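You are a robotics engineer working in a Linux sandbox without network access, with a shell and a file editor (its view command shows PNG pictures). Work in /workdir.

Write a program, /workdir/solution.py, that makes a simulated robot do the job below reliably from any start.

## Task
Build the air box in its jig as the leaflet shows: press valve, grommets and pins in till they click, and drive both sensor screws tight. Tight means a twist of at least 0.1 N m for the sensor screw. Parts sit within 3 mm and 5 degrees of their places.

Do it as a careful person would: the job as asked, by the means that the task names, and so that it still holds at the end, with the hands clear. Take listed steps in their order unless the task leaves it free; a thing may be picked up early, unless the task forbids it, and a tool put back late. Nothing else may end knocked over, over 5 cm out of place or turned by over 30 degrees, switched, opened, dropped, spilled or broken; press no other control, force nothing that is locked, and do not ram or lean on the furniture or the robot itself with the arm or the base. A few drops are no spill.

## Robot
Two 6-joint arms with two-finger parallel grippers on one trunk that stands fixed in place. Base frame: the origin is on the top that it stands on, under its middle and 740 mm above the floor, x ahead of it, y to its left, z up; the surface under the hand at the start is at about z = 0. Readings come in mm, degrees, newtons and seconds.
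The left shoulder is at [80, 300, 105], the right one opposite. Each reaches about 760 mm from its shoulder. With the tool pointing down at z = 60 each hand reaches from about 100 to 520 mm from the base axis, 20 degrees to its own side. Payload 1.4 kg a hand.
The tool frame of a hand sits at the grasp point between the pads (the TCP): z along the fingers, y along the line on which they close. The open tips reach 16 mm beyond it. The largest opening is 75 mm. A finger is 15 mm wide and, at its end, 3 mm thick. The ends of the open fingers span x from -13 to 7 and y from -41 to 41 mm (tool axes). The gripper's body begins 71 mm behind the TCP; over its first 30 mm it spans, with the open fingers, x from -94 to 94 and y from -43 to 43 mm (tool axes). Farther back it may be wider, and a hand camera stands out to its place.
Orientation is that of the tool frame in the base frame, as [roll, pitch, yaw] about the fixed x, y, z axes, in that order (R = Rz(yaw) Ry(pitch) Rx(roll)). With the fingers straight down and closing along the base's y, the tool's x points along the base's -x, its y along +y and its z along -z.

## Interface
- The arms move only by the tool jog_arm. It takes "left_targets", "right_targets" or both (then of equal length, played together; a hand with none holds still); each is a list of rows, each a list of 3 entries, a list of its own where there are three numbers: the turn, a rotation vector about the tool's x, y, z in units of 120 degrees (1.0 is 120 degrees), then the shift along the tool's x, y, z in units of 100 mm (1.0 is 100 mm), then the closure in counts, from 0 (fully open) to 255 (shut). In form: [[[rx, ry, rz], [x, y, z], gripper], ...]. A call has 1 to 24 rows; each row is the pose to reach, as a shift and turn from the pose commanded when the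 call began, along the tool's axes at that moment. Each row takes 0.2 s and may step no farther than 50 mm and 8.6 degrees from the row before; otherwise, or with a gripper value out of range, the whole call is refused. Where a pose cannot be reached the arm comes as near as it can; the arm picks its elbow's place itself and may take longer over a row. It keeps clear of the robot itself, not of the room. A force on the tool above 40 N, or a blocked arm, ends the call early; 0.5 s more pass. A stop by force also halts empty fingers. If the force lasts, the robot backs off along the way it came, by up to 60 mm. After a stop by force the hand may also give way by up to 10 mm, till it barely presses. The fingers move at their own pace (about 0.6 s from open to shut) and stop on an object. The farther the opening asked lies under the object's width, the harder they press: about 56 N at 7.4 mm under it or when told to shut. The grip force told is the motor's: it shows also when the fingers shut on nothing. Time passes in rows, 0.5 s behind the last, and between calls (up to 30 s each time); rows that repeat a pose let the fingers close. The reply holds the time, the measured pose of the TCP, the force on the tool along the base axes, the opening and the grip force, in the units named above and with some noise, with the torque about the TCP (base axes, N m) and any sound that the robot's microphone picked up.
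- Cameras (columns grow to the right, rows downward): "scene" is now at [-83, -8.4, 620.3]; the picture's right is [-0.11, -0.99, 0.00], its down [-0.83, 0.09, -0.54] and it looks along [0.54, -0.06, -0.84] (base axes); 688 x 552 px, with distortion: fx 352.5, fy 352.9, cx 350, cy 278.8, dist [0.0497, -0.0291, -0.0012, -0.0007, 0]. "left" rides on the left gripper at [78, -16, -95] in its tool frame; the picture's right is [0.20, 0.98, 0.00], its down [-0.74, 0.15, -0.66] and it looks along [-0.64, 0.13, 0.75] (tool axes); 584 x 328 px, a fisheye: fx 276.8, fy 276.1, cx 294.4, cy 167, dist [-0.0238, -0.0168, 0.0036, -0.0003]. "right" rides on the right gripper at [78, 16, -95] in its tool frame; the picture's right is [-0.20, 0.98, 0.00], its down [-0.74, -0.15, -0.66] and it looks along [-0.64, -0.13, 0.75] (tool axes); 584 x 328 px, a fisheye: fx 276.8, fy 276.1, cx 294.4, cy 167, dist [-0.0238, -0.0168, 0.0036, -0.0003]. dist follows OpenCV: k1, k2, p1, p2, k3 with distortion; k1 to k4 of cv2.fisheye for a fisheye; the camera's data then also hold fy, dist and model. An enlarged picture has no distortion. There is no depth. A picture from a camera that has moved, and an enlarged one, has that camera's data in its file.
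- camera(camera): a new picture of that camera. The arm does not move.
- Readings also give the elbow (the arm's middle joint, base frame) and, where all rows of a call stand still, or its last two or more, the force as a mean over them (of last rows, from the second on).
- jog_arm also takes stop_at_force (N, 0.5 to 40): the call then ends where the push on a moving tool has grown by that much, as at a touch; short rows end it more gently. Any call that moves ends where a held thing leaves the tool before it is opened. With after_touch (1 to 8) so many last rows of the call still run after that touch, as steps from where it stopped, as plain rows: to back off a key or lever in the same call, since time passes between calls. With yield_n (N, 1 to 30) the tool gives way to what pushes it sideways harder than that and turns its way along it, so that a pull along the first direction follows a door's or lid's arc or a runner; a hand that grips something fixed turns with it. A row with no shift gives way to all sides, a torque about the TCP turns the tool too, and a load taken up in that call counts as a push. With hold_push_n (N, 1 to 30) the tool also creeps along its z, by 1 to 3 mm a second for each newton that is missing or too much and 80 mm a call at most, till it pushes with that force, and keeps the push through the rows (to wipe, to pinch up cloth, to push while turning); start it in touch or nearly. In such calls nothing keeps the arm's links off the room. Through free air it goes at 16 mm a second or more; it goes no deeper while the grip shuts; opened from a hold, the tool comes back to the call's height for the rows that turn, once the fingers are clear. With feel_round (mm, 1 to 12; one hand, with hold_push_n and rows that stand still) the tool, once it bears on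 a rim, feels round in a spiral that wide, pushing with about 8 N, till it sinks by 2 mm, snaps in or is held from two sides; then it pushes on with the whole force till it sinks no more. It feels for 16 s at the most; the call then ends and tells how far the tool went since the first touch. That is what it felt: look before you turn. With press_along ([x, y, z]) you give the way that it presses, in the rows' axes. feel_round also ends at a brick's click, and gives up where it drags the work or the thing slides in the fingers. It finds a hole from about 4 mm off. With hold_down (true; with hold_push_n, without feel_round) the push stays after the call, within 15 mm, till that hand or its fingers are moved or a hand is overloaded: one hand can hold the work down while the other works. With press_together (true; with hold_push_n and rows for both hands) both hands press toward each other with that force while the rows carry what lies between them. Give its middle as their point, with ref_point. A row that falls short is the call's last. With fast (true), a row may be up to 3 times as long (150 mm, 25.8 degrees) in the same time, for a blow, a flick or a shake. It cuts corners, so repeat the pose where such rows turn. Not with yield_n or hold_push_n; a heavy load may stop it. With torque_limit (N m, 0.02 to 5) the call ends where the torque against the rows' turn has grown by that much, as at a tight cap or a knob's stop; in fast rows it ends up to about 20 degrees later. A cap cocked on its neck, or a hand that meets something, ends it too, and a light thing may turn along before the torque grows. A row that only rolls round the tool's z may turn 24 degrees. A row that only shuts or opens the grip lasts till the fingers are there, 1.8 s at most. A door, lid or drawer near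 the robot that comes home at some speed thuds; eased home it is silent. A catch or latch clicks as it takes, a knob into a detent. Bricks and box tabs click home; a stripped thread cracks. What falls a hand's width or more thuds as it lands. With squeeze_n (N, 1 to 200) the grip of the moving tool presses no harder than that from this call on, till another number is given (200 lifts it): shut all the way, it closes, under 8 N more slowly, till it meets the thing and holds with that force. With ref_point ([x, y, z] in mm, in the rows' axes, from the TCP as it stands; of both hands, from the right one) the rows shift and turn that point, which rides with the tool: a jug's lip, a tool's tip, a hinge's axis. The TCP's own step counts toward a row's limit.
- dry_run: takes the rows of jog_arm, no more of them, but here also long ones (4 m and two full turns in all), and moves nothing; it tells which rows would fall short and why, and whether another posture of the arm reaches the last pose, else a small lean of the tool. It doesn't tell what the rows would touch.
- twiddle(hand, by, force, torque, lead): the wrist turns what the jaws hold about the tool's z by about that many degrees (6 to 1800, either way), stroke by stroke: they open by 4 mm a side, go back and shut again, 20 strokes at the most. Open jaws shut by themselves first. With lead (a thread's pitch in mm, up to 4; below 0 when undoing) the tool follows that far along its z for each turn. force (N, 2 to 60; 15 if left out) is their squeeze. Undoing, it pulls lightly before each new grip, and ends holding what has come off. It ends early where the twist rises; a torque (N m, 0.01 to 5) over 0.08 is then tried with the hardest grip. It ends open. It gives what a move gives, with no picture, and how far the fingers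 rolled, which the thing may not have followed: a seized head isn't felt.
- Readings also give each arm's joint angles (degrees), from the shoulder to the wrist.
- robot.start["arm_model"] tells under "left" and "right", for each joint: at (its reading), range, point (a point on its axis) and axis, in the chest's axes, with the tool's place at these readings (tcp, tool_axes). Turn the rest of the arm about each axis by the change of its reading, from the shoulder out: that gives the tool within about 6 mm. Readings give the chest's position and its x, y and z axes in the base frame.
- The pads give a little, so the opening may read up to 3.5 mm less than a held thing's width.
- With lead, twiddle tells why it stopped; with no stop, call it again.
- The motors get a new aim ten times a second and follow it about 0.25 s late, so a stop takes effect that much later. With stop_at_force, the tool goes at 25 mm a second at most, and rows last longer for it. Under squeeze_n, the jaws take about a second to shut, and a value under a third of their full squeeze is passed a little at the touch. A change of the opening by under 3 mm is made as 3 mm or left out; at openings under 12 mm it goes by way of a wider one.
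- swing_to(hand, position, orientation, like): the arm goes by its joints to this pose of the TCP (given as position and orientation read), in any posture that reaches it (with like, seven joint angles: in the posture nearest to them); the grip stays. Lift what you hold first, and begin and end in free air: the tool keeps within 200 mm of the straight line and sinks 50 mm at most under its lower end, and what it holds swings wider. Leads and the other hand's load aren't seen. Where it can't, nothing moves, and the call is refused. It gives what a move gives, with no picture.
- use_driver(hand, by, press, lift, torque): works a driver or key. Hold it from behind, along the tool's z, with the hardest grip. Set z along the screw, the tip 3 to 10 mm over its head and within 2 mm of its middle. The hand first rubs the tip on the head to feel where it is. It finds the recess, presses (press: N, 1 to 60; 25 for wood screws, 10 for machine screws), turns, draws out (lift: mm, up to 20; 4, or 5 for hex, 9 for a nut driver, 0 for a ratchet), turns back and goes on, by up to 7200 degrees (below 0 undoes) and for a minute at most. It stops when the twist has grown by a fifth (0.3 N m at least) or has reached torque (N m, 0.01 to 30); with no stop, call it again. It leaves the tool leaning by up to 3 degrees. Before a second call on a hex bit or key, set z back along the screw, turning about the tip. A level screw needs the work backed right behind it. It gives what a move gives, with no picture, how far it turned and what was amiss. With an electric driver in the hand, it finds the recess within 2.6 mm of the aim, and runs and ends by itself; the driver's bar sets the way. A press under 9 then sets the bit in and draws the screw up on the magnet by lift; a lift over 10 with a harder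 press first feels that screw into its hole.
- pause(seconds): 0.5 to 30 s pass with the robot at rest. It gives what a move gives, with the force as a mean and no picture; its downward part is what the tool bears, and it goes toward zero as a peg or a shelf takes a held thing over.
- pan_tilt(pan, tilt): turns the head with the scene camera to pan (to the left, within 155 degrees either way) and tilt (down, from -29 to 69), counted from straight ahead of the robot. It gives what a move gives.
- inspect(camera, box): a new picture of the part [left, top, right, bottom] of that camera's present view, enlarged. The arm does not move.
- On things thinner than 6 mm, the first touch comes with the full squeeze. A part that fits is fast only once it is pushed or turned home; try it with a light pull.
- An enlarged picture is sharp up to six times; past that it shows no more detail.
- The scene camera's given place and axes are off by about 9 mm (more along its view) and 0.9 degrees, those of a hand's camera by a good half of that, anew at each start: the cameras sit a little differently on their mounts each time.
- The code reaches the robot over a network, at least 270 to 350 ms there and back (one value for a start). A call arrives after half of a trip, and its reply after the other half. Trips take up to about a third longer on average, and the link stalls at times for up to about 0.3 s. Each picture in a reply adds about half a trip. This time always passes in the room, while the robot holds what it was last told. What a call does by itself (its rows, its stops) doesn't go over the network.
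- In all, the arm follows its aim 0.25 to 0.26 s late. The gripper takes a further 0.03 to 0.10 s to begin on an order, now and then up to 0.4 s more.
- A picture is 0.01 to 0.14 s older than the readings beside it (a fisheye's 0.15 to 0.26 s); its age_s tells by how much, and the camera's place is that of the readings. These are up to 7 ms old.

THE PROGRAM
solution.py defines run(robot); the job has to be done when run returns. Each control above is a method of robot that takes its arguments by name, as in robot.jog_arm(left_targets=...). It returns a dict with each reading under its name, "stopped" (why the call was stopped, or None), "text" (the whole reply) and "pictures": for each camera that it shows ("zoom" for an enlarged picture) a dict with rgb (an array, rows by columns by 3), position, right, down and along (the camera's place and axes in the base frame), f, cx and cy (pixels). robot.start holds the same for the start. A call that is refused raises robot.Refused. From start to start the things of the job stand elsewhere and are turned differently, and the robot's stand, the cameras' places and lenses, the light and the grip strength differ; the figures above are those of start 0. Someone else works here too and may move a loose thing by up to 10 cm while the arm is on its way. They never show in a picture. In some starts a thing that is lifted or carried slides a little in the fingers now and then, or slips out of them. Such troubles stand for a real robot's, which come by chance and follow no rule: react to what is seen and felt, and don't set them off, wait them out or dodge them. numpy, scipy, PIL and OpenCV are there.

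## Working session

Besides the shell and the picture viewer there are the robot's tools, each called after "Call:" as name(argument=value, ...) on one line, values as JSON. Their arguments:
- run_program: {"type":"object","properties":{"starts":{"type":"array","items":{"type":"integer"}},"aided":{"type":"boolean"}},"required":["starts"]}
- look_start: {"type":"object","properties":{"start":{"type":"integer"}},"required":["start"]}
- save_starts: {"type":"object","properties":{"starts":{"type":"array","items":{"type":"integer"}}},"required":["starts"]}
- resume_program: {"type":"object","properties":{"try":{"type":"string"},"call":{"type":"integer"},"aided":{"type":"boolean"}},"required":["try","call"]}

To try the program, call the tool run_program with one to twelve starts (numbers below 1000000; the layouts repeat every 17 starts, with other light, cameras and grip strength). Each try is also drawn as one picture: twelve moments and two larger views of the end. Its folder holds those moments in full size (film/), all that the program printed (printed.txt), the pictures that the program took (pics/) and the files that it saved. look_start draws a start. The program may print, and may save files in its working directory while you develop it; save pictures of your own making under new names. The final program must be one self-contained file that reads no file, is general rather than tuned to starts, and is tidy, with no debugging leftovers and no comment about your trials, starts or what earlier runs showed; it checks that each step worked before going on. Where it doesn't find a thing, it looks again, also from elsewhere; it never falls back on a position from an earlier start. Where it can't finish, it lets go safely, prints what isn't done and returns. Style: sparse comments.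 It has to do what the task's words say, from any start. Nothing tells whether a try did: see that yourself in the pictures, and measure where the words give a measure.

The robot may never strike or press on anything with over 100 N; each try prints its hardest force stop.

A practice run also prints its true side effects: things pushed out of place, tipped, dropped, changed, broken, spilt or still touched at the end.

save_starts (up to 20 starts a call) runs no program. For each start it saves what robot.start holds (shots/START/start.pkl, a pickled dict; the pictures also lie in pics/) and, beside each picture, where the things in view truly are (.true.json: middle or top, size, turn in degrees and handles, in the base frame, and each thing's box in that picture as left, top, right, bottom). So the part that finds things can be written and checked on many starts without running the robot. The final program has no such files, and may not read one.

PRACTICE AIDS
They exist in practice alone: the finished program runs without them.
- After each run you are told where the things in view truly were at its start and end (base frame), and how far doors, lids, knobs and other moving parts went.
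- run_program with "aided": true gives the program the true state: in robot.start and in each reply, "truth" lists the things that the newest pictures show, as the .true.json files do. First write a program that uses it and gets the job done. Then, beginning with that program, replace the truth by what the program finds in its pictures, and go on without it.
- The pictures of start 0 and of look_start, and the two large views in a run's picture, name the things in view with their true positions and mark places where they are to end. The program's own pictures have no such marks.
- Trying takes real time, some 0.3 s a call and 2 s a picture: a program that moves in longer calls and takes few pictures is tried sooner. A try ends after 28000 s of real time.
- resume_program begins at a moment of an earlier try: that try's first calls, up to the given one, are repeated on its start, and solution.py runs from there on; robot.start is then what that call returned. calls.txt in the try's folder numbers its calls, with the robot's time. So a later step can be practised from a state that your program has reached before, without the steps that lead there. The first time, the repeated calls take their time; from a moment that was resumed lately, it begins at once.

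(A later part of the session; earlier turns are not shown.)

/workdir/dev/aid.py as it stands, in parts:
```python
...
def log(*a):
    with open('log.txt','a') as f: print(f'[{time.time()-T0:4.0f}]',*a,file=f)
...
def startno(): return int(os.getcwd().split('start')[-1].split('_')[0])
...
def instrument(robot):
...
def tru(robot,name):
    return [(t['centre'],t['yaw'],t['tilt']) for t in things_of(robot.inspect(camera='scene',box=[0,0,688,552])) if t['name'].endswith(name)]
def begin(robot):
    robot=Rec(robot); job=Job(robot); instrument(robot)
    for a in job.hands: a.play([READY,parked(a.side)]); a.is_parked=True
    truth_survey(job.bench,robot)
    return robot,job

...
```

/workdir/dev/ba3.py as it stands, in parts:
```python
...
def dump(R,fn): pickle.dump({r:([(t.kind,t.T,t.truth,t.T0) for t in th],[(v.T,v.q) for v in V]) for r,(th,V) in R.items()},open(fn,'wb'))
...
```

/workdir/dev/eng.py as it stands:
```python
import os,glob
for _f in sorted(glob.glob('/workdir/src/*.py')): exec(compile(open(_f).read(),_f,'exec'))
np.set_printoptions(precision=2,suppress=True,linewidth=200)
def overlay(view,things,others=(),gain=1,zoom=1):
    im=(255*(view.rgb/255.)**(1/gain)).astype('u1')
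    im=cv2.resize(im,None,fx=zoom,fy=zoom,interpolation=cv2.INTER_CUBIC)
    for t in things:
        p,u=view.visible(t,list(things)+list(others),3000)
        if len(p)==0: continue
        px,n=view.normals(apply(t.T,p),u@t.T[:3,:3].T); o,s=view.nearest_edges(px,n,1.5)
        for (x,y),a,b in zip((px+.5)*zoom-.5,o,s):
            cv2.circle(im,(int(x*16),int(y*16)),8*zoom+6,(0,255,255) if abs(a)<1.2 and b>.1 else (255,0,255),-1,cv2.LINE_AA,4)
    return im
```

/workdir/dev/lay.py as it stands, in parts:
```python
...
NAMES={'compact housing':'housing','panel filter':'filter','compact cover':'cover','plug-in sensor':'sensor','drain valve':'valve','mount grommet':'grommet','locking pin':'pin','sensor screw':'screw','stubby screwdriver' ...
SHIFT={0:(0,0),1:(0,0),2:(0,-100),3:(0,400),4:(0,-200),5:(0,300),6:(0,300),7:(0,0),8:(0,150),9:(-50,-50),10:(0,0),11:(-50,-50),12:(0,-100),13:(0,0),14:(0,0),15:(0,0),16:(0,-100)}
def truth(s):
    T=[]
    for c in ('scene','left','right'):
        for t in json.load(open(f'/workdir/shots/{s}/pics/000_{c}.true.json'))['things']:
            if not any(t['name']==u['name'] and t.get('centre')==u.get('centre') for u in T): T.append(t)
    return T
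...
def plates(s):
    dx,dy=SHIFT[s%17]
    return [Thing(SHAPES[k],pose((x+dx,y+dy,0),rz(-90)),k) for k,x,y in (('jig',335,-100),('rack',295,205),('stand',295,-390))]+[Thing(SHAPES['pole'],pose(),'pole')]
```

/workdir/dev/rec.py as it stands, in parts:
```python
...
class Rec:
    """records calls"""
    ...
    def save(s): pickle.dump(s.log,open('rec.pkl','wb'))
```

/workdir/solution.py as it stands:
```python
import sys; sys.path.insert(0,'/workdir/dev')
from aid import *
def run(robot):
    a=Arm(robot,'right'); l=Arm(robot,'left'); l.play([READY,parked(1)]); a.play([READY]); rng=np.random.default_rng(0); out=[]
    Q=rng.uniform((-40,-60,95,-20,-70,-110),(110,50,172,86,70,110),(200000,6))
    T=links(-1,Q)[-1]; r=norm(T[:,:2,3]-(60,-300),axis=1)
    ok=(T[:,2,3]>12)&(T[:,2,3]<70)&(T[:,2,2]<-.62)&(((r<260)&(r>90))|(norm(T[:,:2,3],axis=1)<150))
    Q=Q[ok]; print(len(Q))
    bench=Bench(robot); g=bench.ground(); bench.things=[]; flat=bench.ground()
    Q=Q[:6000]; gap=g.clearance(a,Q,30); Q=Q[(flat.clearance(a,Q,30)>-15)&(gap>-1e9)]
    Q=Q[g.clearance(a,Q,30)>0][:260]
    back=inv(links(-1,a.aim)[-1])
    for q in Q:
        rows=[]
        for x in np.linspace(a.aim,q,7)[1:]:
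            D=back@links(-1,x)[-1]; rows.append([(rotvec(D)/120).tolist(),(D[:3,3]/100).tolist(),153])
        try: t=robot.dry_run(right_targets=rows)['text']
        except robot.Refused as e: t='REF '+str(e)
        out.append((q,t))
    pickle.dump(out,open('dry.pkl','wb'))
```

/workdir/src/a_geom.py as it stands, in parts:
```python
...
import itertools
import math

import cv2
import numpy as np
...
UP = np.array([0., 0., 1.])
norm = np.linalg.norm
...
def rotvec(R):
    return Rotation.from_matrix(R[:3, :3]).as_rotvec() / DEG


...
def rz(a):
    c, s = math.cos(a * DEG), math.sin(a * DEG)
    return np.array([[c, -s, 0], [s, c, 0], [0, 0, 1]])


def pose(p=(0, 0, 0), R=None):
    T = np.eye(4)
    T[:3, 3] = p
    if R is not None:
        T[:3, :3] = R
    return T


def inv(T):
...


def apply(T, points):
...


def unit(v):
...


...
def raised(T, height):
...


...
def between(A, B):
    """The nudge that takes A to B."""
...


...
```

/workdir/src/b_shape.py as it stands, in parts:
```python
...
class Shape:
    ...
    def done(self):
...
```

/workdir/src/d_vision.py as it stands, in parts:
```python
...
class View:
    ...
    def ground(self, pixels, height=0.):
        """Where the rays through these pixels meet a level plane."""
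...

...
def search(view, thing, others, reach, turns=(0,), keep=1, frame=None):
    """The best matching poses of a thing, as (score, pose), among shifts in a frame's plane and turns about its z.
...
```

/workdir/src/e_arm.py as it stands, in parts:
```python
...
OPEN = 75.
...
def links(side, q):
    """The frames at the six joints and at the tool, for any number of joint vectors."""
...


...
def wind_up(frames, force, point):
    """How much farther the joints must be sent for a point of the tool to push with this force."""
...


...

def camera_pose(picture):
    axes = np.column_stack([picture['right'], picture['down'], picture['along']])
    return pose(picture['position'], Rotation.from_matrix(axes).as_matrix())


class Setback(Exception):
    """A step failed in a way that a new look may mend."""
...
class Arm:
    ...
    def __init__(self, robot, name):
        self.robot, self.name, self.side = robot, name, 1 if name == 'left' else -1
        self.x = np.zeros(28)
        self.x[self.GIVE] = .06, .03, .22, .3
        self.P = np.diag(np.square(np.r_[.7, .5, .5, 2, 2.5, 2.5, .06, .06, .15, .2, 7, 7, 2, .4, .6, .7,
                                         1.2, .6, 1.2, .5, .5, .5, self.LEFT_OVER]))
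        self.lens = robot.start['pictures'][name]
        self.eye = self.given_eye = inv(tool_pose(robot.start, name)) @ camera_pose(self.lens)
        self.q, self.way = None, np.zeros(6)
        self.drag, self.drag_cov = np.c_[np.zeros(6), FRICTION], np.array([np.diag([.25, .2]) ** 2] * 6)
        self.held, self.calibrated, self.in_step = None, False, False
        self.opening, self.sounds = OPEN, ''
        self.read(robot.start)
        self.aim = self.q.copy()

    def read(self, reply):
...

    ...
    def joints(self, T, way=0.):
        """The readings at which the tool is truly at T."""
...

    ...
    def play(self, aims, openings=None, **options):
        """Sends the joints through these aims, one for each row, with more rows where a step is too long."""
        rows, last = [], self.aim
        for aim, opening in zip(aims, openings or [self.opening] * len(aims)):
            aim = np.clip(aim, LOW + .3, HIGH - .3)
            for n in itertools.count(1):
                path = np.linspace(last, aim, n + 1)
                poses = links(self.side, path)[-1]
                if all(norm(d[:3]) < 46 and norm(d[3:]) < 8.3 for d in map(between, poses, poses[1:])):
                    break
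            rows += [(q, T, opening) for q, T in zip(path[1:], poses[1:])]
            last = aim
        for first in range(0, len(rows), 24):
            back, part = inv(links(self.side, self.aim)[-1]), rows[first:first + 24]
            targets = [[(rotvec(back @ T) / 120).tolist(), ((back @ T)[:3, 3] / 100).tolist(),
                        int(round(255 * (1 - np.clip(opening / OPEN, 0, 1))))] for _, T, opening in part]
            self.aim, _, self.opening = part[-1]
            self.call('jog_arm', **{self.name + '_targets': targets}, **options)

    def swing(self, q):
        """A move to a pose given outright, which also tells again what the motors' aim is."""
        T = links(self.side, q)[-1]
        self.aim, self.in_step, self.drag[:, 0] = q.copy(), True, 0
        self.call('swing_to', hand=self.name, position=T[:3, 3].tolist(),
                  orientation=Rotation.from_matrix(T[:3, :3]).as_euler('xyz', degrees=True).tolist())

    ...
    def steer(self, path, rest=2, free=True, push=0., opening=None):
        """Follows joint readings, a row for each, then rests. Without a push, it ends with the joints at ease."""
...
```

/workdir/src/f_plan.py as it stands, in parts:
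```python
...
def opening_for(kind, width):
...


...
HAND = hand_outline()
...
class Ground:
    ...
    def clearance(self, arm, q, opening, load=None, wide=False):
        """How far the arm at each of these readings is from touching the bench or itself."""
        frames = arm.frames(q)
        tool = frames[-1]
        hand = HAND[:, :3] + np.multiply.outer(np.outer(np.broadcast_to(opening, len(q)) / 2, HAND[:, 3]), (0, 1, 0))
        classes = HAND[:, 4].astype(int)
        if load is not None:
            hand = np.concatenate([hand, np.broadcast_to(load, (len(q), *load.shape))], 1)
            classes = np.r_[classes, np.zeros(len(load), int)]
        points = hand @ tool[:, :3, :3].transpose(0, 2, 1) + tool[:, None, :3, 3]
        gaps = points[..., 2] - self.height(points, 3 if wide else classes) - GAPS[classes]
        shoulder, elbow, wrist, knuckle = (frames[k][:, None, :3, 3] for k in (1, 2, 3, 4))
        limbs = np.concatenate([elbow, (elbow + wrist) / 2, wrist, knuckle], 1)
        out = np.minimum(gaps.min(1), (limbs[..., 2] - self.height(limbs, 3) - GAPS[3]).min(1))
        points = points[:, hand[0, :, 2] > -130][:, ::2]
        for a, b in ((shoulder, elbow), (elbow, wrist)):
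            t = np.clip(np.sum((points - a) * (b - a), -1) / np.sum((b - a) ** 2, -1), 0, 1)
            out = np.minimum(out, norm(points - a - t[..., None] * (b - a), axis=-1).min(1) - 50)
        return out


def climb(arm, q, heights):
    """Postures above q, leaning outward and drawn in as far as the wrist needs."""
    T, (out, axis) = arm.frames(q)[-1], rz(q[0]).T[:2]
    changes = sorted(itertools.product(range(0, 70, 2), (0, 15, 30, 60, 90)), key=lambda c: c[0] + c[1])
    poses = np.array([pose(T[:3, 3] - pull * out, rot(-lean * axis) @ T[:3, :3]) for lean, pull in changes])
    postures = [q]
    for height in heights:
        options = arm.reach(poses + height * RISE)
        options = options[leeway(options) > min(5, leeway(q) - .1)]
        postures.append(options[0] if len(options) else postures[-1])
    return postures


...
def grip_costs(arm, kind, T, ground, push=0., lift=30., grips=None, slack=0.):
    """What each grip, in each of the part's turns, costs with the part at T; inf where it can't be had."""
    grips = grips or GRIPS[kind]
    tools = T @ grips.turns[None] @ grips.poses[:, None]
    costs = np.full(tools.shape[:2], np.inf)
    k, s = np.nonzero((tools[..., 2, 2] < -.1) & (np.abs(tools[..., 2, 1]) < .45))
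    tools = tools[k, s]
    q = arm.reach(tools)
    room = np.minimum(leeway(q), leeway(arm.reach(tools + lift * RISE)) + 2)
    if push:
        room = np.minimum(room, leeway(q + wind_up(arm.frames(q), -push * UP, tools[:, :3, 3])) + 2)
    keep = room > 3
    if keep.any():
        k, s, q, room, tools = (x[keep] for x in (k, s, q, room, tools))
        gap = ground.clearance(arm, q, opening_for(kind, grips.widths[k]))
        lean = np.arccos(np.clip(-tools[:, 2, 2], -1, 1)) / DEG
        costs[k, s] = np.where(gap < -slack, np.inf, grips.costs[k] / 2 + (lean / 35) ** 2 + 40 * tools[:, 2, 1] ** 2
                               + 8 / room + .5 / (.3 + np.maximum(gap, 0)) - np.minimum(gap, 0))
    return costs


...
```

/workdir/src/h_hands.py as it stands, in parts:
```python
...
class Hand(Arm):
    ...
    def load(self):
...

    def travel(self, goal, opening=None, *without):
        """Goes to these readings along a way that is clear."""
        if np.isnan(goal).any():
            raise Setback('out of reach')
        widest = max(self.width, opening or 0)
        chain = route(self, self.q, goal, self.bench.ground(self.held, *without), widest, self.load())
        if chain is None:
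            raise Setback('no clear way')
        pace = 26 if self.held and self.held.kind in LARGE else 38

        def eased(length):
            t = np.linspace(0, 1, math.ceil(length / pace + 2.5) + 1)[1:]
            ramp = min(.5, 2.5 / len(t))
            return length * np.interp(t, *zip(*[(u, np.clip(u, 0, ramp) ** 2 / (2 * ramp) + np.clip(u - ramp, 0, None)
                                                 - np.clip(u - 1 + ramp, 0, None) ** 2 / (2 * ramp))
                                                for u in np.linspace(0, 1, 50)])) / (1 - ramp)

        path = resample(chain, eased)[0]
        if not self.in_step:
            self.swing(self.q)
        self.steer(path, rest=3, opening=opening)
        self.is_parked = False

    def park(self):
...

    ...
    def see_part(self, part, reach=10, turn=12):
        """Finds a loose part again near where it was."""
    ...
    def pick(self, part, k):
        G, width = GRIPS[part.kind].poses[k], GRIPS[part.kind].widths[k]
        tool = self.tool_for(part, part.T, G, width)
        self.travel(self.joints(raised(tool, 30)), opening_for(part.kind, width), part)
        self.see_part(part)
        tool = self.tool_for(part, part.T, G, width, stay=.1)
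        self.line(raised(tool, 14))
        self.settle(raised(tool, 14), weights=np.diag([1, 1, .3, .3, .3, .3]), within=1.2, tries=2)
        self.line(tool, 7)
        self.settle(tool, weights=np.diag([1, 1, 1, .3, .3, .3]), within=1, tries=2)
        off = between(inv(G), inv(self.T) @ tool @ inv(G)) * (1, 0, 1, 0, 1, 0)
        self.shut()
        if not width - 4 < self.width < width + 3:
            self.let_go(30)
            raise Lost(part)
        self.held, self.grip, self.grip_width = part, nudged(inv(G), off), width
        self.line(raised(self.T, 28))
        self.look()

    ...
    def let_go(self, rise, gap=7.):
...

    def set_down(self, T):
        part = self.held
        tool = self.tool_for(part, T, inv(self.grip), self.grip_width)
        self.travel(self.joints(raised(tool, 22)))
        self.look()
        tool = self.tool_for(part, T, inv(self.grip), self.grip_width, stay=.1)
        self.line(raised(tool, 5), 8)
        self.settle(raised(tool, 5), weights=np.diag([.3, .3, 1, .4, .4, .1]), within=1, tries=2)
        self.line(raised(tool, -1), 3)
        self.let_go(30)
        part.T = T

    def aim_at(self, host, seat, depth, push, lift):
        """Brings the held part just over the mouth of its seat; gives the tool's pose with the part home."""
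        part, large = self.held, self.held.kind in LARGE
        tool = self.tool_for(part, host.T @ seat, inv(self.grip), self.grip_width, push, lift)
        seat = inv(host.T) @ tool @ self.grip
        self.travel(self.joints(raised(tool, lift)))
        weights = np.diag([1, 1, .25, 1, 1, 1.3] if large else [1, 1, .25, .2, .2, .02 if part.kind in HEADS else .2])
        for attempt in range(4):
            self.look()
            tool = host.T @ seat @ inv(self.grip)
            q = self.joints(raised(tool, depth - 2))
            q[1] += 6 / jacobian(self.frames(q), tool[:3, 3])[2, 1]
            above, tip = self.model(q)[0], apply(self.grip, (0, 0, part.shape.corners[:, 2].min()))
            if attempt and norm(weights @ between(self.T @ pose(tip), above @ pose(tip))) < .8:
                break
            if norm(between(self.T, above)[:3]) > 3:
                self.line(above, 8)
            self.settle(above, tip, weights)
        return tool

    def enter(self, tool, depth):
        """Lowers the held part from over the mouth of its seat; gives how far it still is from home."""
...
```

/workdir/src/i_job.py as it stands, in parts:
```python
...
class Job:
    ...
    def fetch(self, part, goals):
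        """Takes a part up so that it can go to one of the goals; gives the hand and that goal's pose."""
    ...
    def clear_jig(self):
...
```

```bash
cd /workdir; python3 - <<'E'
import sys; sys.path.insert(0,'dev')
from lay import *
for s in range(17):
    tr=truth(s); out=[]
    for t in tr:
        n=NAMES.get(t['name'])
        if n in('cover','sensor','screw','driver'):
            c=t['centre']; out.append(f"{n} {c[0]:.0f},{c[1]:.0f},{c[2]:.0f} y{t['yaw']:.0f} t{t['tilt']} r{min(norm(np.subtract(c[:2],(60,300*k))) for k in (1,-1)):.0f}")
    j=plates(s)[0].T
    rs=[min(norm(apply(j,(*h,0))[:2]-(60,300*k)) for k in (1,-1)) for h in SCREW_HOLES]
    print(s,' | '.join(out),'|| holes r',np.round(rs))
E
```

```text
0 cover 487,-422,39 y-98 t0 r444 | sensor 190,-193,24 y-86 t0 r168 | screw 460,-265,4 y12 t78 r402 | driver 296,-455,66 y-87 t84 r282 || holes r [374. 343.]
1 cover 454,-428,39 y79 t0 r414 | sensor 330,-126,36 y-165 t0 r321 | screw 301,-262,4 y-98 t78 r244 | screw 208,-161,4 y46 t78 r203 | driver 296,-455,66 y-87 t84 r282 || holes r [374. 343.]
2 cover 495,-563,39 y176 t0 r508 | sensor 255,-156,36 y83 t0 r242 | screw 380,-196,16 y-28 t77 r336 | screw 189,-327,4 y-174 t78 r132 | driver 296,-555,66 y-87 t84 r347 || holes r [315. 294.]
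3 cover 454,-1,39 y-94 t0 r495 | sensor 179,213,24 y157 t0 r147 | screw 168,50,4 y-116 t78 r272 | screw 204,162,4 y132 t78 r199 | driver 296,-55,66 y-87 t84 r340 || holes r [280. 275.]
4 cover 526,-672,39 y87 t0 r596 | sensor 189,-457,24 y150 t0 r203 | screw 323,-415,16 y-72 t77 r287 | screw 200,-395,4 y164 t78 r169 || holes r [280. 275.]
5 cover 527,-119,39 y-172 t0 r501 | sensor 169,89,24 y133 t0 r237 | screw 372,142,16 y-169 t77 r350 | screw 390,6,4 y-75 t78 r442 | driver 296,-155,66 y-87 t84 r277 || holes r [279. 291.]
6 cover 494,-76,39 y-86 t0 r488 | sensor 183,84,24 y-63 t0 r249 | screw 371,-37,4 y15 t78 r407 | screw 309,124,16 y-56 t77 r305 | driver 296,-155,66 y-87 t84 r277 || holes r [279. 291.]
7 cover 505,-455,39 y-91 t0 r471 | sensor 133,-25,11 y81 t61 r285 | screw 304,-151,16 y-30 t77 r286 | screw 174,-195,4 y-154 t78 r155 | driver 296,-455,66 y-87 t84 r282 || holes r [374. 343.]
8 cover 567,-276,39 y-88 t0 r508 | sensor 404,136,36 y158 t0 r381 | screw 305,-13,16 y178 t77 r377 | screw 314,-130,4 y-79 t78 r306 | driver 296,-304,66 y-92 t84 r236 || holes r [338. 368.]
9 cover 437,-510,39 y168 t0 r432 | sensor 265,-173,36 y124 t0 r241 | screw 272,-109,16 y44 t77 r285 | screw 180,-234,4 y-110 t78 r137 | driver 246,-505,66 y-87 t84 r277 || holes r [303. 273.]
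10 cover 506,-460,39 y-165 t0 r474 | sensor 299,-159,36 y6 t0 r277 | screw 111,-7,4 y100 t78 r297 | screw 431,-288,4 y133 t78 r371 | driver 296,-455,66 y-87 t84 r282 || holes r [374. 343.]
11 cover 496,-452,39 y7 t0 r462 | sensor 151,-475,24 y47 t0 r197 | screw 422,-254,4 y-134 t78 r365 | screw 310,-215,16 y-70 t77 r264 | driver 246,-505,66 y-87 t84 r277 || holes r [303. 273.]
12 cover 502,-550,39 y-84 t0 r508 | sensor 140,-458,24 y85 t0 r177 | screw 353,-206,16 y153 t77 r308 | screw 220,-354,4 y37 t78 r169 | driver 296,-555,66 y-87 t84 r347 || holes r [315. 294.]
13 cover 526,-473,39 y-169 t0 r497 | sensor 165,-127,24 y-71 t0 r202 | screw 248,-234,16 y68 t77 r199 | screw 419,-323,4 y-136 t78 r360 | driver 296,-455,66 y-87 t84 r282 || holes r [374. 343.]
14 cover 499,-482,39 y-32 t0 r475 | sensor 119,-136,24 y166 t0 r174 | screw 297,-21,16 y123 t77 r366 | screw 163,-33,4 y-77 t78 r286 | driver 296,-455,66 y-87 t84 r282 || holes r [374. 343.]
15 cover 470,-415,39 y44 t0 r426 | sensor 360,-169,36 y-13 t0 r327 | screw 294,-139,16 y15 t77 r284 | screw 175,-250,4 y143 t78 r125 | driver 296,-455,66 y-87 t84 r282 || holes r [374. 343.]
16 cover 493,-443,39 y114 t0 r456 | sensor 420,-211,36 y-88 t0 r371 | screw 209,-389,4 y137 t78 r174 | screw 156,-255,4 y160 t78 r106 | driver 296,-555,66 y-87 t84 r347 || holes r [315. 294.]
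```

```bash
cd /workdir; python3 - <<'E'
import re
p='src/e_arm.py'; s=open(p).read()
s=s.replace("""def camera_pose(picture):""","""def row(move, opening):
    return [(rotvec(move) / 120).tolist(), (move[:3, 3] / 100).tolist(), round(255 * (1 - np.clip(opening / OPEN, 0, 1)))]


def camera_pose(picture):""")
s=s.replace("""            targets = [[(rotvec(back @ T) / 120).tolist(), ((back @ T)[:3, 3] / 100).tolist(),
                        int(round(255 * (1 - np.clip(opening / OPEN, 0, 1))))] for _, T, opening in part]
""","""            targets = [row(back @ T, opening) for _, T, opening in part]
""")
s=s.replace("""    def swing(self, q):""","""    def check(self, path, opening):
        \"\"\"Asks whether the robot's own guard lets these postures pass, and remembers the first that it doesn't.\"\"\"
        rows = [row(T, opening) for T in inv(links(self.side, self.aim)[-1]) @ links(self.side, path)[-1]]
        short = re.search(r'fall short: rows? (\\d+)', self.robot.dry_run(**{self.name + '_targets': rows})['text'])
        if short:
            self.refused.append(path[int(short[1]) - 1])
            raise Setback('the arm would meet the robot')

    def swing(self, q):""")
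s=s.replace("self.opening, self.sounds = OPEN, ''","self.opening, self.sounds, self.refused = OPEN, '', []")
open(p,'w').write(s)
p='src/a_geom.py'; s=open(p).read()
s=s.replace("import math\n","import math\nimport re\n")
open(p,'w').write(s)
p='src/f_plan.py'; s=open(p).read()
old=s[s.index("        points = points[:, hand[0, :, 2] > -130][:, ::2]\n"):s.index("def climb(")]
s=s.replace(old,"""        return np.minimum(out, crowding(arm, q) - 50)


def crowding(arm, q):
    \"\"\"How near the hand comes to the middle of the arm's own links, its foot or the pole.\"\"\"
    frames = arm.frames(q)
    points = HAND[HAND[:, 2] > -130, :3][::3] @ frames[-1][:, :3, :3].transpose(0, 2, 1) + frames[-1][:, None, :3, 3]
    foot, shoulder, elbow, wrist = (frame[:, None, :3, 3] for frame in frames[:4])
    out = norm(points[..., :2], axis=-1).min(1) + 12
    for a, b in ((foot * (1, 1, 0), foot), (shoulder, elbow), (elbow, wrist)):
        t = np.clip(np.sum((points - a) * (b - a), -1) / np.sum((b - a) ** 2, -1), 0, 1)
        out = np.minimum(out, norm(points - a - t[..., None] * (b - a), axis=-1).min(1))
    for posture in arm.refused:
        out[norm((q - posture) * (1, 1, 1, .7, .7, .4), axis=1) < 7] = 0
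    return out


""")
s=s.replace("""        shoulder, elbow, wrist, knuckle = (frames[k][:, None, :3, 3] for k in (1, 2, 3, 4))
""","""        elbow, wrist, knuckle = (frame[:, None, :3, 3] for frame in frames[2:5])
""")
s=s.replace("""                               + 8 / room + .5 / (.3 + np.maximum(gap, 0)) - np.minimum(gap, 0))""",
"""                               + 8 / room + .5 / (.3 + np.maximum(gap, 0)) - np.minimum(gap, 0)
                               + np.maximum(110 - crowding(arm, q), 0) / 8)""")
open(p,'w').write(s)
p='src/h_hands.py'; s=open(p).read()
s=s.replace("""    def travel(self, goal, opening=None, *without):
        \"\"\"Goes to these readings along a way that is clear.\"\"\"
        if np.isnan(goal).any():
            raise Setback('out of reach')
""","""    def travel(self, goal, opening=None, without=None, then=()):
        \"\"\"Goes to these readings along a way that is clear, provided that the postures then are allowed as well.\"\"\"
        if np.isnan([goal, *then]).any():
            raise Setback('out of reach')
""")
s=s.replace("self.bench.ground(self.held, *without), widest","self.bench.ground(self.held, without), widest")
s=s.replace("""            self.swing(self.q)
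        self.steer(path, rest=3""","""            self.swing(self.q)
        self.check(np.array([*path[::-1 - len(path) // 12][::-1], *then]), widest)
        self.steer(path, rest=3""")
s=s.replace("self.travel(self.joints(raised(tool, 30)), opening_for(part.kind, width), part)","self.travel(self.joints(raised(tool, 30)), opening_for(part.kind, width), part, [self.joints(tool)])")
s=s.replace("self.travel(self.joints(raised(tool, 22)))","self.travel(self.joints(raised(tool, 22)), then=[self.joints(tool)])")
s=s.replace("self.travel(self.joints(raised(tool, lift)))","self.travel(self.joints(raised(tool, lift)), then=[self.joints(tool)])")
open(p,'w').write(s)
p='dev/aid.py'; s=open(p).read()
s+='''

class _P(pickle.Pickler):
    def persistent_id(s,o):
        if isinstance(o,Rec): return 'robot'
        if isinstance(o,Shape):
            for k,v in SHAPES.items():
                if v is o: return k
        if isinstance(o,View): return 'none'
def checkpoint(robot,job,tag,**extra):
    n=getattr(robot,'base',0)+len(robot.log) if 'base' in robot.__dict__ else len(robot.log)
    os.makedirs('cp',exist_ok=True)
    for t in job.bench.things: t.relief=None
    import gzip
    with gzip.open(f'cp/{tag}.pkl','wb',1) as f: _P(f).dump((job,n,extra))
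    log('CHECKPOINT',tag,'call',n)
def resume(robot,path):
    import gzip
    robot=Rec(robot)
    class U(pickle.Unpickler):
        def persistent_load(s,k): return robot if k=='robot' else None if k=='none' else SHAPES[k]
    job,n,extra=U(gzip.open(path)).load(); robot.base=n; instrument(robot)
    return robot,job,extra
'''
open(p,'w').write(s)
E
cat > dev/sol_x1.py <<'E'
import sys; sys.path.insert(0,'/workdir/dev')
from aid import *
import traceback
def place(robot,job,kind,host,at,push,lift,depth,done,release=True):
    b=job.bench; host=b.one(host)
    for part in [t for t in b.all(kind) if t not in done and t.T[2,2]>-.9]*2:
        try: hand,T=job.fetch(part,lambda g:[(host.T@pose(at),push,lift)]); break
        except Setback as e: log('setback',e)
    done.append(part)
    tool=hand.aim_at(host,pose(at),depth,push,lift)
    checkpoint(robot,job,f'over_{kind}{len(done)}',hand=hand,tool=tool,part=part)
    hand.enter(tool,depth)
    if push:
        q=hand.joints(tool); p=apply(host.T,at); hand.sounds=''
        for f in (4,8,12,16,20,25,30):
            if f>push or hand.clicked: break
            hand.steer([q],rest=3,free=False,push=wind_up(hand.frames(q),-f*UP,p))
            log('  F',f,between(tool,hand.T),hand.force)
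        hand.steer([q],free=False); log('  ease',between(tool,hand.T),hand.force)
    checkpoint(robot,job,f'in_{kind}{len(done)}',hand=hand,tool=tool,part=part)
    if not release: return hand,part
    hand.let_go(35); part.T=host.T@pose(at)
    try: hand.see_part(part)
    except Lost: pass
    log('placed',kind,between(host.T@pose(at),part.T),tru(robot,kind),'call',len(robot.log))
    checkpoint(robot,job,f'done_{kind}{len(done)}',hand=hand,tool=tool,part=part)
def run(robot):
    robot,job=begin(robot); b=job.bench; done=[]
    try:
        if startno()<50:
            job.clear_jig()
            for st in [('housing','jig',(0,0,12),0,28,16),('filter','housing',(0,0,23.5),0,54,46),('cover','housing',(0,0,63),0,24,7),('pin','cover',(*LUGS[0],13),30,26,16),('pin','cover',(*LUGS[3],13),30,26,16),('sensor','cover',(*SOCKET,65),10,32,23.7),('screw','cover',(*SCREW_HOLES[1],78.9),0,14,3.4)]:
                place(robot,job,*st,done)
            for h in job.hands: h.park()
        else:
            cover=b.one('cover')
            dx,dy=SHIFT[startno()%17]
            hand,T=job.fetch(cover,lambda g:[(pose((335+dx,-100+dy,12),rz(-90)),0,30)]); hand.set_down(T); hand.see_part(cover)
            place(robot,job,'sensor','cover',(*SOCKET,65),10,32,23.7,done)
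            hand,part=place(robot,job,'screw','cover',(*SCREW_HOLES[1],78.9),0,14,3.4,done,False)
            log(tru(robot,'screw'))
    except Exception as e: log(traceback.format_exc()[-900:])
    robot.save()
E
sed -i 's/            cover=b.one(.cover.)/            job.clear_jig(); cover=b.one("cover")/' dev/sol_x1.py
cp dev/sol_x1.py solution.py; python3 -c "import solution"
```

```text
(no output)
```

```bash
cd /workdir; sed -i 's/-100+dy,12),rz(-90))/-100+dy,26),rz(-90))/' dev/sol_x1.py; cp dev/sol_x1.py solution.py
```

```text
(no output)
```

Call:
run_program(starts=[17,27,53,60], aided=true)

```text
start 17: the program ran to its end; ended at 425 s after 204 calls; force stops 0; side effects: ab pin is still touched; picture: runs/019_start17/film.png
truly, at the start (base frame, mm): compact housing middle [482.0, 195.0, 35.0], turned -90.0 degrees; panel filter middle [528.0, -109.0, 29.0], turned -89.0 degrees; compact cover middle [487.0, -422.0, 39.0], turned -98.0 degrees; plug-in sensor middle [190.0, -193.0, 24.0], turned -86.0 degrees; drain valve middle [319.0, -26.0, 21.0], turned -154.0 degrees; mount grommet middle [475.0, -13.0, 11.0], turned 75.0 degrees; mount grommet middle [89.0, 7.0, 11.0], turned -38.0 degrees; mount grommet middle [109.0, 159.0, 11.0], turned 82.0 degrees; locking pin middle [279.0, 29.0, 20.0], turned 41.0 degrees; locking pin middle [230.0, 165.0, 8.0], turned 93.0 degrees; locking pin middle [329.0, 382.0, 8.0], turned 110.0 degrees; locking pin middle [370.0, 110.0, 8.0], turned 27.0 degrees; sensor screw middle [460.0, -265.0, 4.0], turned 12.0 degrees; stubby screwdriver middle [296.0, -455.0, 66.0], turned -87.0 degrees; notebook middle [700.0, 400.0, 7.0], turned -81.0 degrees; leaflet middle [742.0, -65.0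, 133.0], turned -93.0 degrees
truly, at the end (base frame, mm): compact housing middle [337.0, -99.0, 47.0], turned -90.0 degrees; panel filter middle [337.0, -98.0, 66.0], turned -90.0 degrees; compact cover middle [336.0, -100.0, 115.0], turned -90.0 degrees; plug-in sensor middle [190.0, -193.0, 24.0], turned -86.0 degrees; drain valve middle [79.0, -543.0, 9.0], turned 150.0 degrees; mount grommet middle [475.0, -13.0, 11.0], turned 75.0 degrees; mount grommet middle [89.0, 7.0, 11.0], turned -38.0 degrees; mount grommet middle [109.0, 159.0, 11.0], turned 82.0 degrees; locking pin middle [156.0, -580.0, 43.0], turned 2.0 degrees; locking pin middle [230.0, 165.0, 8.0], turned 93.0 degrees; locking pin middle [329.0, 382.0, 8.0], turned 110.0 degrees; locking pin middle [370.0, 110.0, 8.0], turned 27.0 degrees; stubby screwdriver middle [296.0, -455.0, 66.0], turned -87.0 degrees

start 27: the program ran to its end; ended at 14 s after 5 calls; force stops 0; side effects: none; picture: runs/019_start27/film.png
truly, at the start (base frame, mm): compact housing middle [464.0, 220.0, 35.0], turned -92.0 degrees; panel filter middle [527.0, -58.0, 29.0], turned -180.0 degrees; compact cover middle [506.0, -460.0, 39.0], turned -165.0 degrees; plug-in sensor middle [299.0, -159.0, 36.0], turned 6.0 degrees; drain valve middle [288.0, -91.0, 21.0], turned 94.0 degrees; mount grommet middle [321.0, 409.0, 11.0], turned 59.0 degrees; mount grommet middle [379.0, -2.0, 23.0], turned -74.0 degrees; mount grommet middle [226.0, 58.0, 11.0], turned 172.0 degrees; locking pin middle [223.0, 344.0, 8.0], turned -147.0 degrees; locking pin middle [222.0, 220.0, 8.0], turned -18.0 degrees; locking pin middle [200.0, 257.0, 8.0], turned 96.0 degrees; locking pin middle [274.0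, 334.0, 8.0], turned -16.0 degrees; sensor screw middle [111.0, -7.0, 4.0], turned 100.0 degrees; sensor screw middle [431.0, -288.0, 4.0], turned 133.0 degrees; stubby screwdriver middle [296.0, -455.0, 66.0], turned -87.0 degrees; notebook middle [700.0, 400.0, 7.0], turned -81.0 degrees
truly, at the end (base frame, mm): compact housing middle [464.0, 220.0, 35.0], turned -92.0 degrees; panel filter middle [527.0, -58.0, 29.0], turned -180.0 degrees; compact cover middle [506.0, -460.0, 39.0], turned -165.0 degrees; plug-in sensor middle [299.0, -159.0, 36.0], turned 6.0 degrees; drain valve middle [288.0, -91.0, 21.0], turned 94.0 degrees; mount grommet middle [321.0, 409.0, 11.0], turned 59.0 degrees; mount grommet middle [379.0, -2.0, 23.0], turned -74.0 degrees; mount grommet middle [226.0, 58.0, 11.0], turned 172.0 degrees; locking pin middle [223.0, 344.0, 8.0], turned -147.0 degrees; locking pin middle [222.0, 220.0, 8.0], turned -18.0 degrees; locking pin middle [200.0, 257.0, 8.0], turned 96.0 degrees; locking pin middle [274.0, 334.0, 8.0], turned -16.0 degrees; sensor screw middle [111.0, -7.0, 4.0], turned 100.0 degrees; sensor screw middle [431.0, -288.0, 4.0], turned 133.0 degrees

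start 53: the program ran to its end; ended at 211 s after 99 calls; force stops 0; side effects: none; picture: runs/019_start53/film.png
truly, at the start (base frame, mm): compact housing middle [482.0, 95.0, 35.0], turned -90.0 degrees; panel filter middle [515.0, -200.0, 29.0], turned 173.0 degrees; compact cover middle [495.0, -563.0, 39.0], turned 176.0 degrees; plug-in sensor middle [255.0, -156.0, 36.0], turned 83.0 degrees; drain valve middle [351.0, -34.0, 9.0], turned -47.0 degrees; mount grommet middle [85.0, 87.0, 11.0], turned -66.0 degrees; mount grommet middle [85.0, -2.0, 11.0], turned 173.0 degrees; mount grommet middle [118.0, -54.0, 11.0], turned -170.0 degrees; locking pin middle [164.0, -137.0, 8.0], turned -137.0 degrees; locking pin middle [228.0, 25.0, 8.0], turned 67.0 degrees; locking pin middle [222.0, -58.0, 8.0], turned 67.0 degrees; locking pin middle [326.0, -192.0, 20.0], turned 152.0 degrees; sensor screw middle [380.0, -196.0, 16.0], turned -28.0 degrees; sensor screw middle [189.0, -327.0, 4.0], turned -174.0 degrees; stubby screwdriver middle [296.0, -555.0, 66.0], turned -87.0 degrees; notebook middle [700.0, 300.0, 7.0], turned -81.0 degrees
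truly, at the end (base frame, mm): compact housing middle [482.0, 95.0, 35.0], turned -90.0 degrees; panel filter middle [515.0, -199.0, 29.0], turned 173.0 degrees; compact cover middle [335.0, -200.0, 63.0], turned -90.0 degrees; plug-in sensor middle [104.0, -544.0, 24.0], turned 45.0 degrees; drain valve middle [351.0, -34.0, 9.0], turned -47.0 degrees; mount grommet middle [85.0, 87.0, 11.0], turned -66.0 degrees; mount grommet middle [85.0, -2.0, 11.0], turned 173.0 degrees; mount grommet middle [118.0, -54.0, 11.0], turned -170.0 degrees; locking pin middle [164.0, -137.0, 8.0], turned -137.0 degrees; locking pin middle [228.0, 25.0, 8.0], turned 67.0 degrees; locking pin middle [222.0, -58.0, 8.0], turned 67.0 degrees; locking pin middle [173.0, -64.0, 8.0], turned 0.0 degrees; sensor screw middle [186.0, -618.0, 4.0], turned 3.0 degrees; sensor screw middle [189.0, -327.0, 4.0], turned -174.0 degrees; leaflet middle [737.0, -125.0, 133.0], turned -87.0 degrees

start 60: the program ran to its end; ended at 40 s after 17 calls; force stops 0; side effects: none; picture: runs/019_start60/film.png
truly, at the start (base frame, mm): compact housing middle [432.0, 145.0, 35.0], turned -90.0 degrees; panel filter middle [486.0, -272.0, 29.0], turned 104.0 degrees; compact cover middle [437.0, -510.0, 39.0], turned 168.0 degrees; plug-in sensor middle [265.0, -173.0, 36.0], turned 124.0 degrees; drain valve middle [237.0, -41.0, 21.0], turned -110.0 degrees; mount grommet middle [329.0, 334.0, 11.0], turned 8.0 degrees; mount grommet middle [476.0, -117.0, 11.0], turned 174.0 degrees; mount grommet middle [70.0, 133.0, 11.0], turned -34.0 degrees; locking pin middle [304.0, -73.0, 20.0], turned 176.0 degrees; locking pin middle [143.0, 1.0, 8.0], turned 9.0 degrees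; locking pin middle [470.0, -19.0, 8.0], turned -175.0 degrees; locking pin middle [342.0, -22.0, 20.0], turned -17.0 degrees; sensor screw middle [272.0, -109.0, 16.0], turned 44.0 degrees; sensor screw middle [180.0, -234.0, 4.0], turned -110.0 degrees; stubby screwdriver middle [246.0, -505.0, 66.0], turned -87.0 degrees; notebook middle [650.0, 350.0, 7.0], turned -81.0 degrees
truly, at the end (base frame, mm): compact housing middle [432.0, 145.0, 35.0], turned -90.0 degrees; panel filter middle [486.0, -272.0, 29.0], turned 104.0 degrees; compact cover middle [437.0, -510.0, 39.0], turned 168.0 degrees; plug-in sensor middle [265.0, -173.0, 36.0], turned 124.0 degrees; drain valve middle [237.0, -41.0, 21.0], turned -110.0 degrees; mount grommet middle [329.0, 334.0, 11.0], turned 8.0 degrees; mount grommet middle [476.0, -117.0, 11.0], turned 174.0 degrees; mount grommet middle [70.0, 133.0, 11.0], turned -34.0 degrees; locking pin middle [304.0, -73.0, 20.0], turned 176.0 degrees; locking pin middle [143.0, 1.0, 8.0], turned 9.0 degrees; locking pin middle [470.0, -19.0, 8.0], turned -175.0 degrees; locking pin middle [342.0, -22.0, 20.0], turned -17.0 degrees; sensor screw middle [272.0, -109.0, 16.0], turned 44.0 degrees; sensor screw middle [180.0, -234.0, 4.0], turned -110.0 degrees; stubby screwdriver middle [246.0, -505.0, 66.0], turned -87.0 degrees; pen pot middle [730.0, -480.0, 49.0], turned -90.0 degrees
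```

```bash
cd /workdir; for s in 17 27 53 60; do echo "== $s"; grep -E "pick|setback|placed|enter|CHECK|raised|TEXT" runs/019_start$s/log.txt | tail -14 | cut -c1-200; tail -4 runs/019_start$s/log.txt | cut -c1-200; done
```

```text
== 17
[ 187] pick right filter k 20 at [ 527.53 -109.18   28.88] call 127
[ 232] CHECKPOINT over_filter2 call 155
[ 237]   enter left 2.37 off [ 0.54  0.78  2.37  0.07  0.34 -0.01] snd  call 157
[ 237] CHECKPOINT in_filter2 call 157
[ 241] placed filter [ 2.27  2.09  1.07 -0.26 -0.46 -0.3 ] [([337.0, -98.0, 66.0], -90.0, 0)] call 161
[ 241] CHECKPOINT done_filter2 call 161
[ 242] pick right cover k 25 at [ 487.29 -421.34   38.41] call 161
[ 279] CHECKPOINT over_cover3 call 186
[ 282]   enter left 1.27 off [-0.34 -0.34  1.27  0.17 -0.19 -0.22] snd  call 188
[ 282] CHECKPOINT in_cover3 call 188
[ 287] placed cover [ 0.45 -0.37  0.17 -0.07 -0.08 -0.1 ] [([336.0, -100.0, 115.0], -90.0, 0)] call 192
[ 287] CHECKPOINT done_cover3 call 192
[ 287] pick right pin k 44 at [ 156. -580.    8.] call 192
    self.travel(self.joints(raised(tool, lift)), then=[self.joints(tool)])
  File "/workdir/src/e_arm.py", line 256, in check
    raise Setback('the arm would meet the robot')
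eng.Setback: the arm would meet the robot

== 27
  File "/workdir/src/e_arm.py", line 256, in check
    raise Setback('the arm would meet the robot')
eng.Setback: the arm would meet the robot

== 53
[  29] pick right sensor k 72 at [ 255. -156.   36.] call 20
[  50] pick right pin k 16 at [ 326. -192.   20.] call 36
[  75] pick right screw k 50 at [ 380. -196.   16.] call 55
[ 105] pick right cover k 13 at [ 495.11 -562.55   38.92] call 74
[ 147] pick right sensor k 172 at [ 104.  -544.    23.7] call 97
[ 148] setback the arm would meet the robot
[ 148] pick right sensor k 172 at [ 104.  -544.    23.7] call 98
[ 148] setback the arm would meet the robot
    tool=hand.aim_at(host,pose(at),depth,push,lift)
         ^^^^
UnboundLocalError: cannot access local variable 'hand' where it is not associated with a value

== 60
  File "/workdir/src/e_arm.py", line 256, in check
    raise Setback('the arm would meet the robot')
eng.Setback: the arm would meet the robot
```

```bash
cd /workdir; python3 - <<'E'
import sys; sys.path.insert(0,'dev')
from lay import *
for s in (17,27,53,60):
    l=pickle.load(open(f'runs/019_start{s}/rec.pkl','rb'))
    d=[x for x in l if x[0]=='dry_run']
    print(s,len(d),[ (len(list(x[1].values())[0]),x[2]['text']) for x in d if 'short' in x[2]['text']])
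E
```

```text
17 22 [(12, 'right hand would fall short: row 8 (row 8: joint 4 at its end (1 is at the shoulder); short by 69.0 mm and 254.0 degrees; another posture of the arm reaches the last pose)')]
27 1 [(10, 'right hand would fall short: row 9, 10 (row 9: joint 4 at its end (1 is at the shoulder); short by 55.0 mm and 188.0 degrees; another posture of the arm reaches the last pose)')]
53 14 [(11, 'right hand would fall short: row 8 (row 8: joint 6 at its end (1 is at the shoulder); short by 34.0 mm and 212.0 degrees; another posture of the arm reaches the last pose)'), (12, 'right hand would fall short: row 9 (row 9: joint 4 at its end (1 is at the shoulder); short by 34.0 mm and 214.0 degrees; another posture of the arm reaches the last pose)')]
60 4 [(9, 'right hand would fall short: row 8, 9 (row 8: joint 6 at its end (1 is at the shoulder); short by 33.0 mm and 178.0 degrees; another posture of the arm reaches the last pose)')]
```

```bash
cd /workdir; python3 - <<'E'
p='src/e_arm.py'; s=open(p).read()
old=s[s.index("def row(move"):s.index("def camera_pose")]
s=s.replace(old,'''def rows_for(moves, openings):
    """Rows for the robot, with turns that go on past half a turn without a jump."""
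    rows, turn = [], np.zeros(3)
    for move, opening in zip(moves, openings):
        v = rotvec(move)
        turn = min(v, v - 360 * unit(v), key=lambda x: norm(x - turn))
        rows.append([(turn / 120).tolist(), (move[:3, 3] / 100).tolist(), round(255 * (1 - np.clip(opening / OPEN, 0, 1)))])
    return rows


''')
s=s.replace("""            back, part = inv(links(self.side, self.aim)[-1]), rows[first:first + 24]
            targets = [row(back @ T, opening) for _, T, opening in part]
            self.aim, _, self.opening = part[-1]
""","""            path, poses, widths = zip(*rows[first:first + 24])
            targets = rows_for(inv(links(self.side, self.aim)[-1]) @ np.array(poses), widths)
            self.aim, self.opening = path[-1], widths[-1]
""")
s=s.replace("rows = [row(T, opening) for T in inv(links(self.side, self.aim)[-1]) @ links(self.side, path)[-1]]","rows = rows_for(inv(links(self.side, self.aim)[-1]) @ links(self.side, path)[-1], [opening] * len(path))")
s=s.replace("""        short = re.search(r'fall short: rows? (\\d+)', self.robot""","""        short = re.search(r'row (\\d+): the arm would meet', self.robot""")
open(p,'w').write(s)
E
grep -n "short" src/e_arm.py
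```

```text
259:        short = re.search(r'row (\d+): the arm would meet', self.robot.dry_run(**{self.name + '_targets': rows})['text'])
260:        if short:
261:            self.refused.append(path[int(short[1]) - 1])
```

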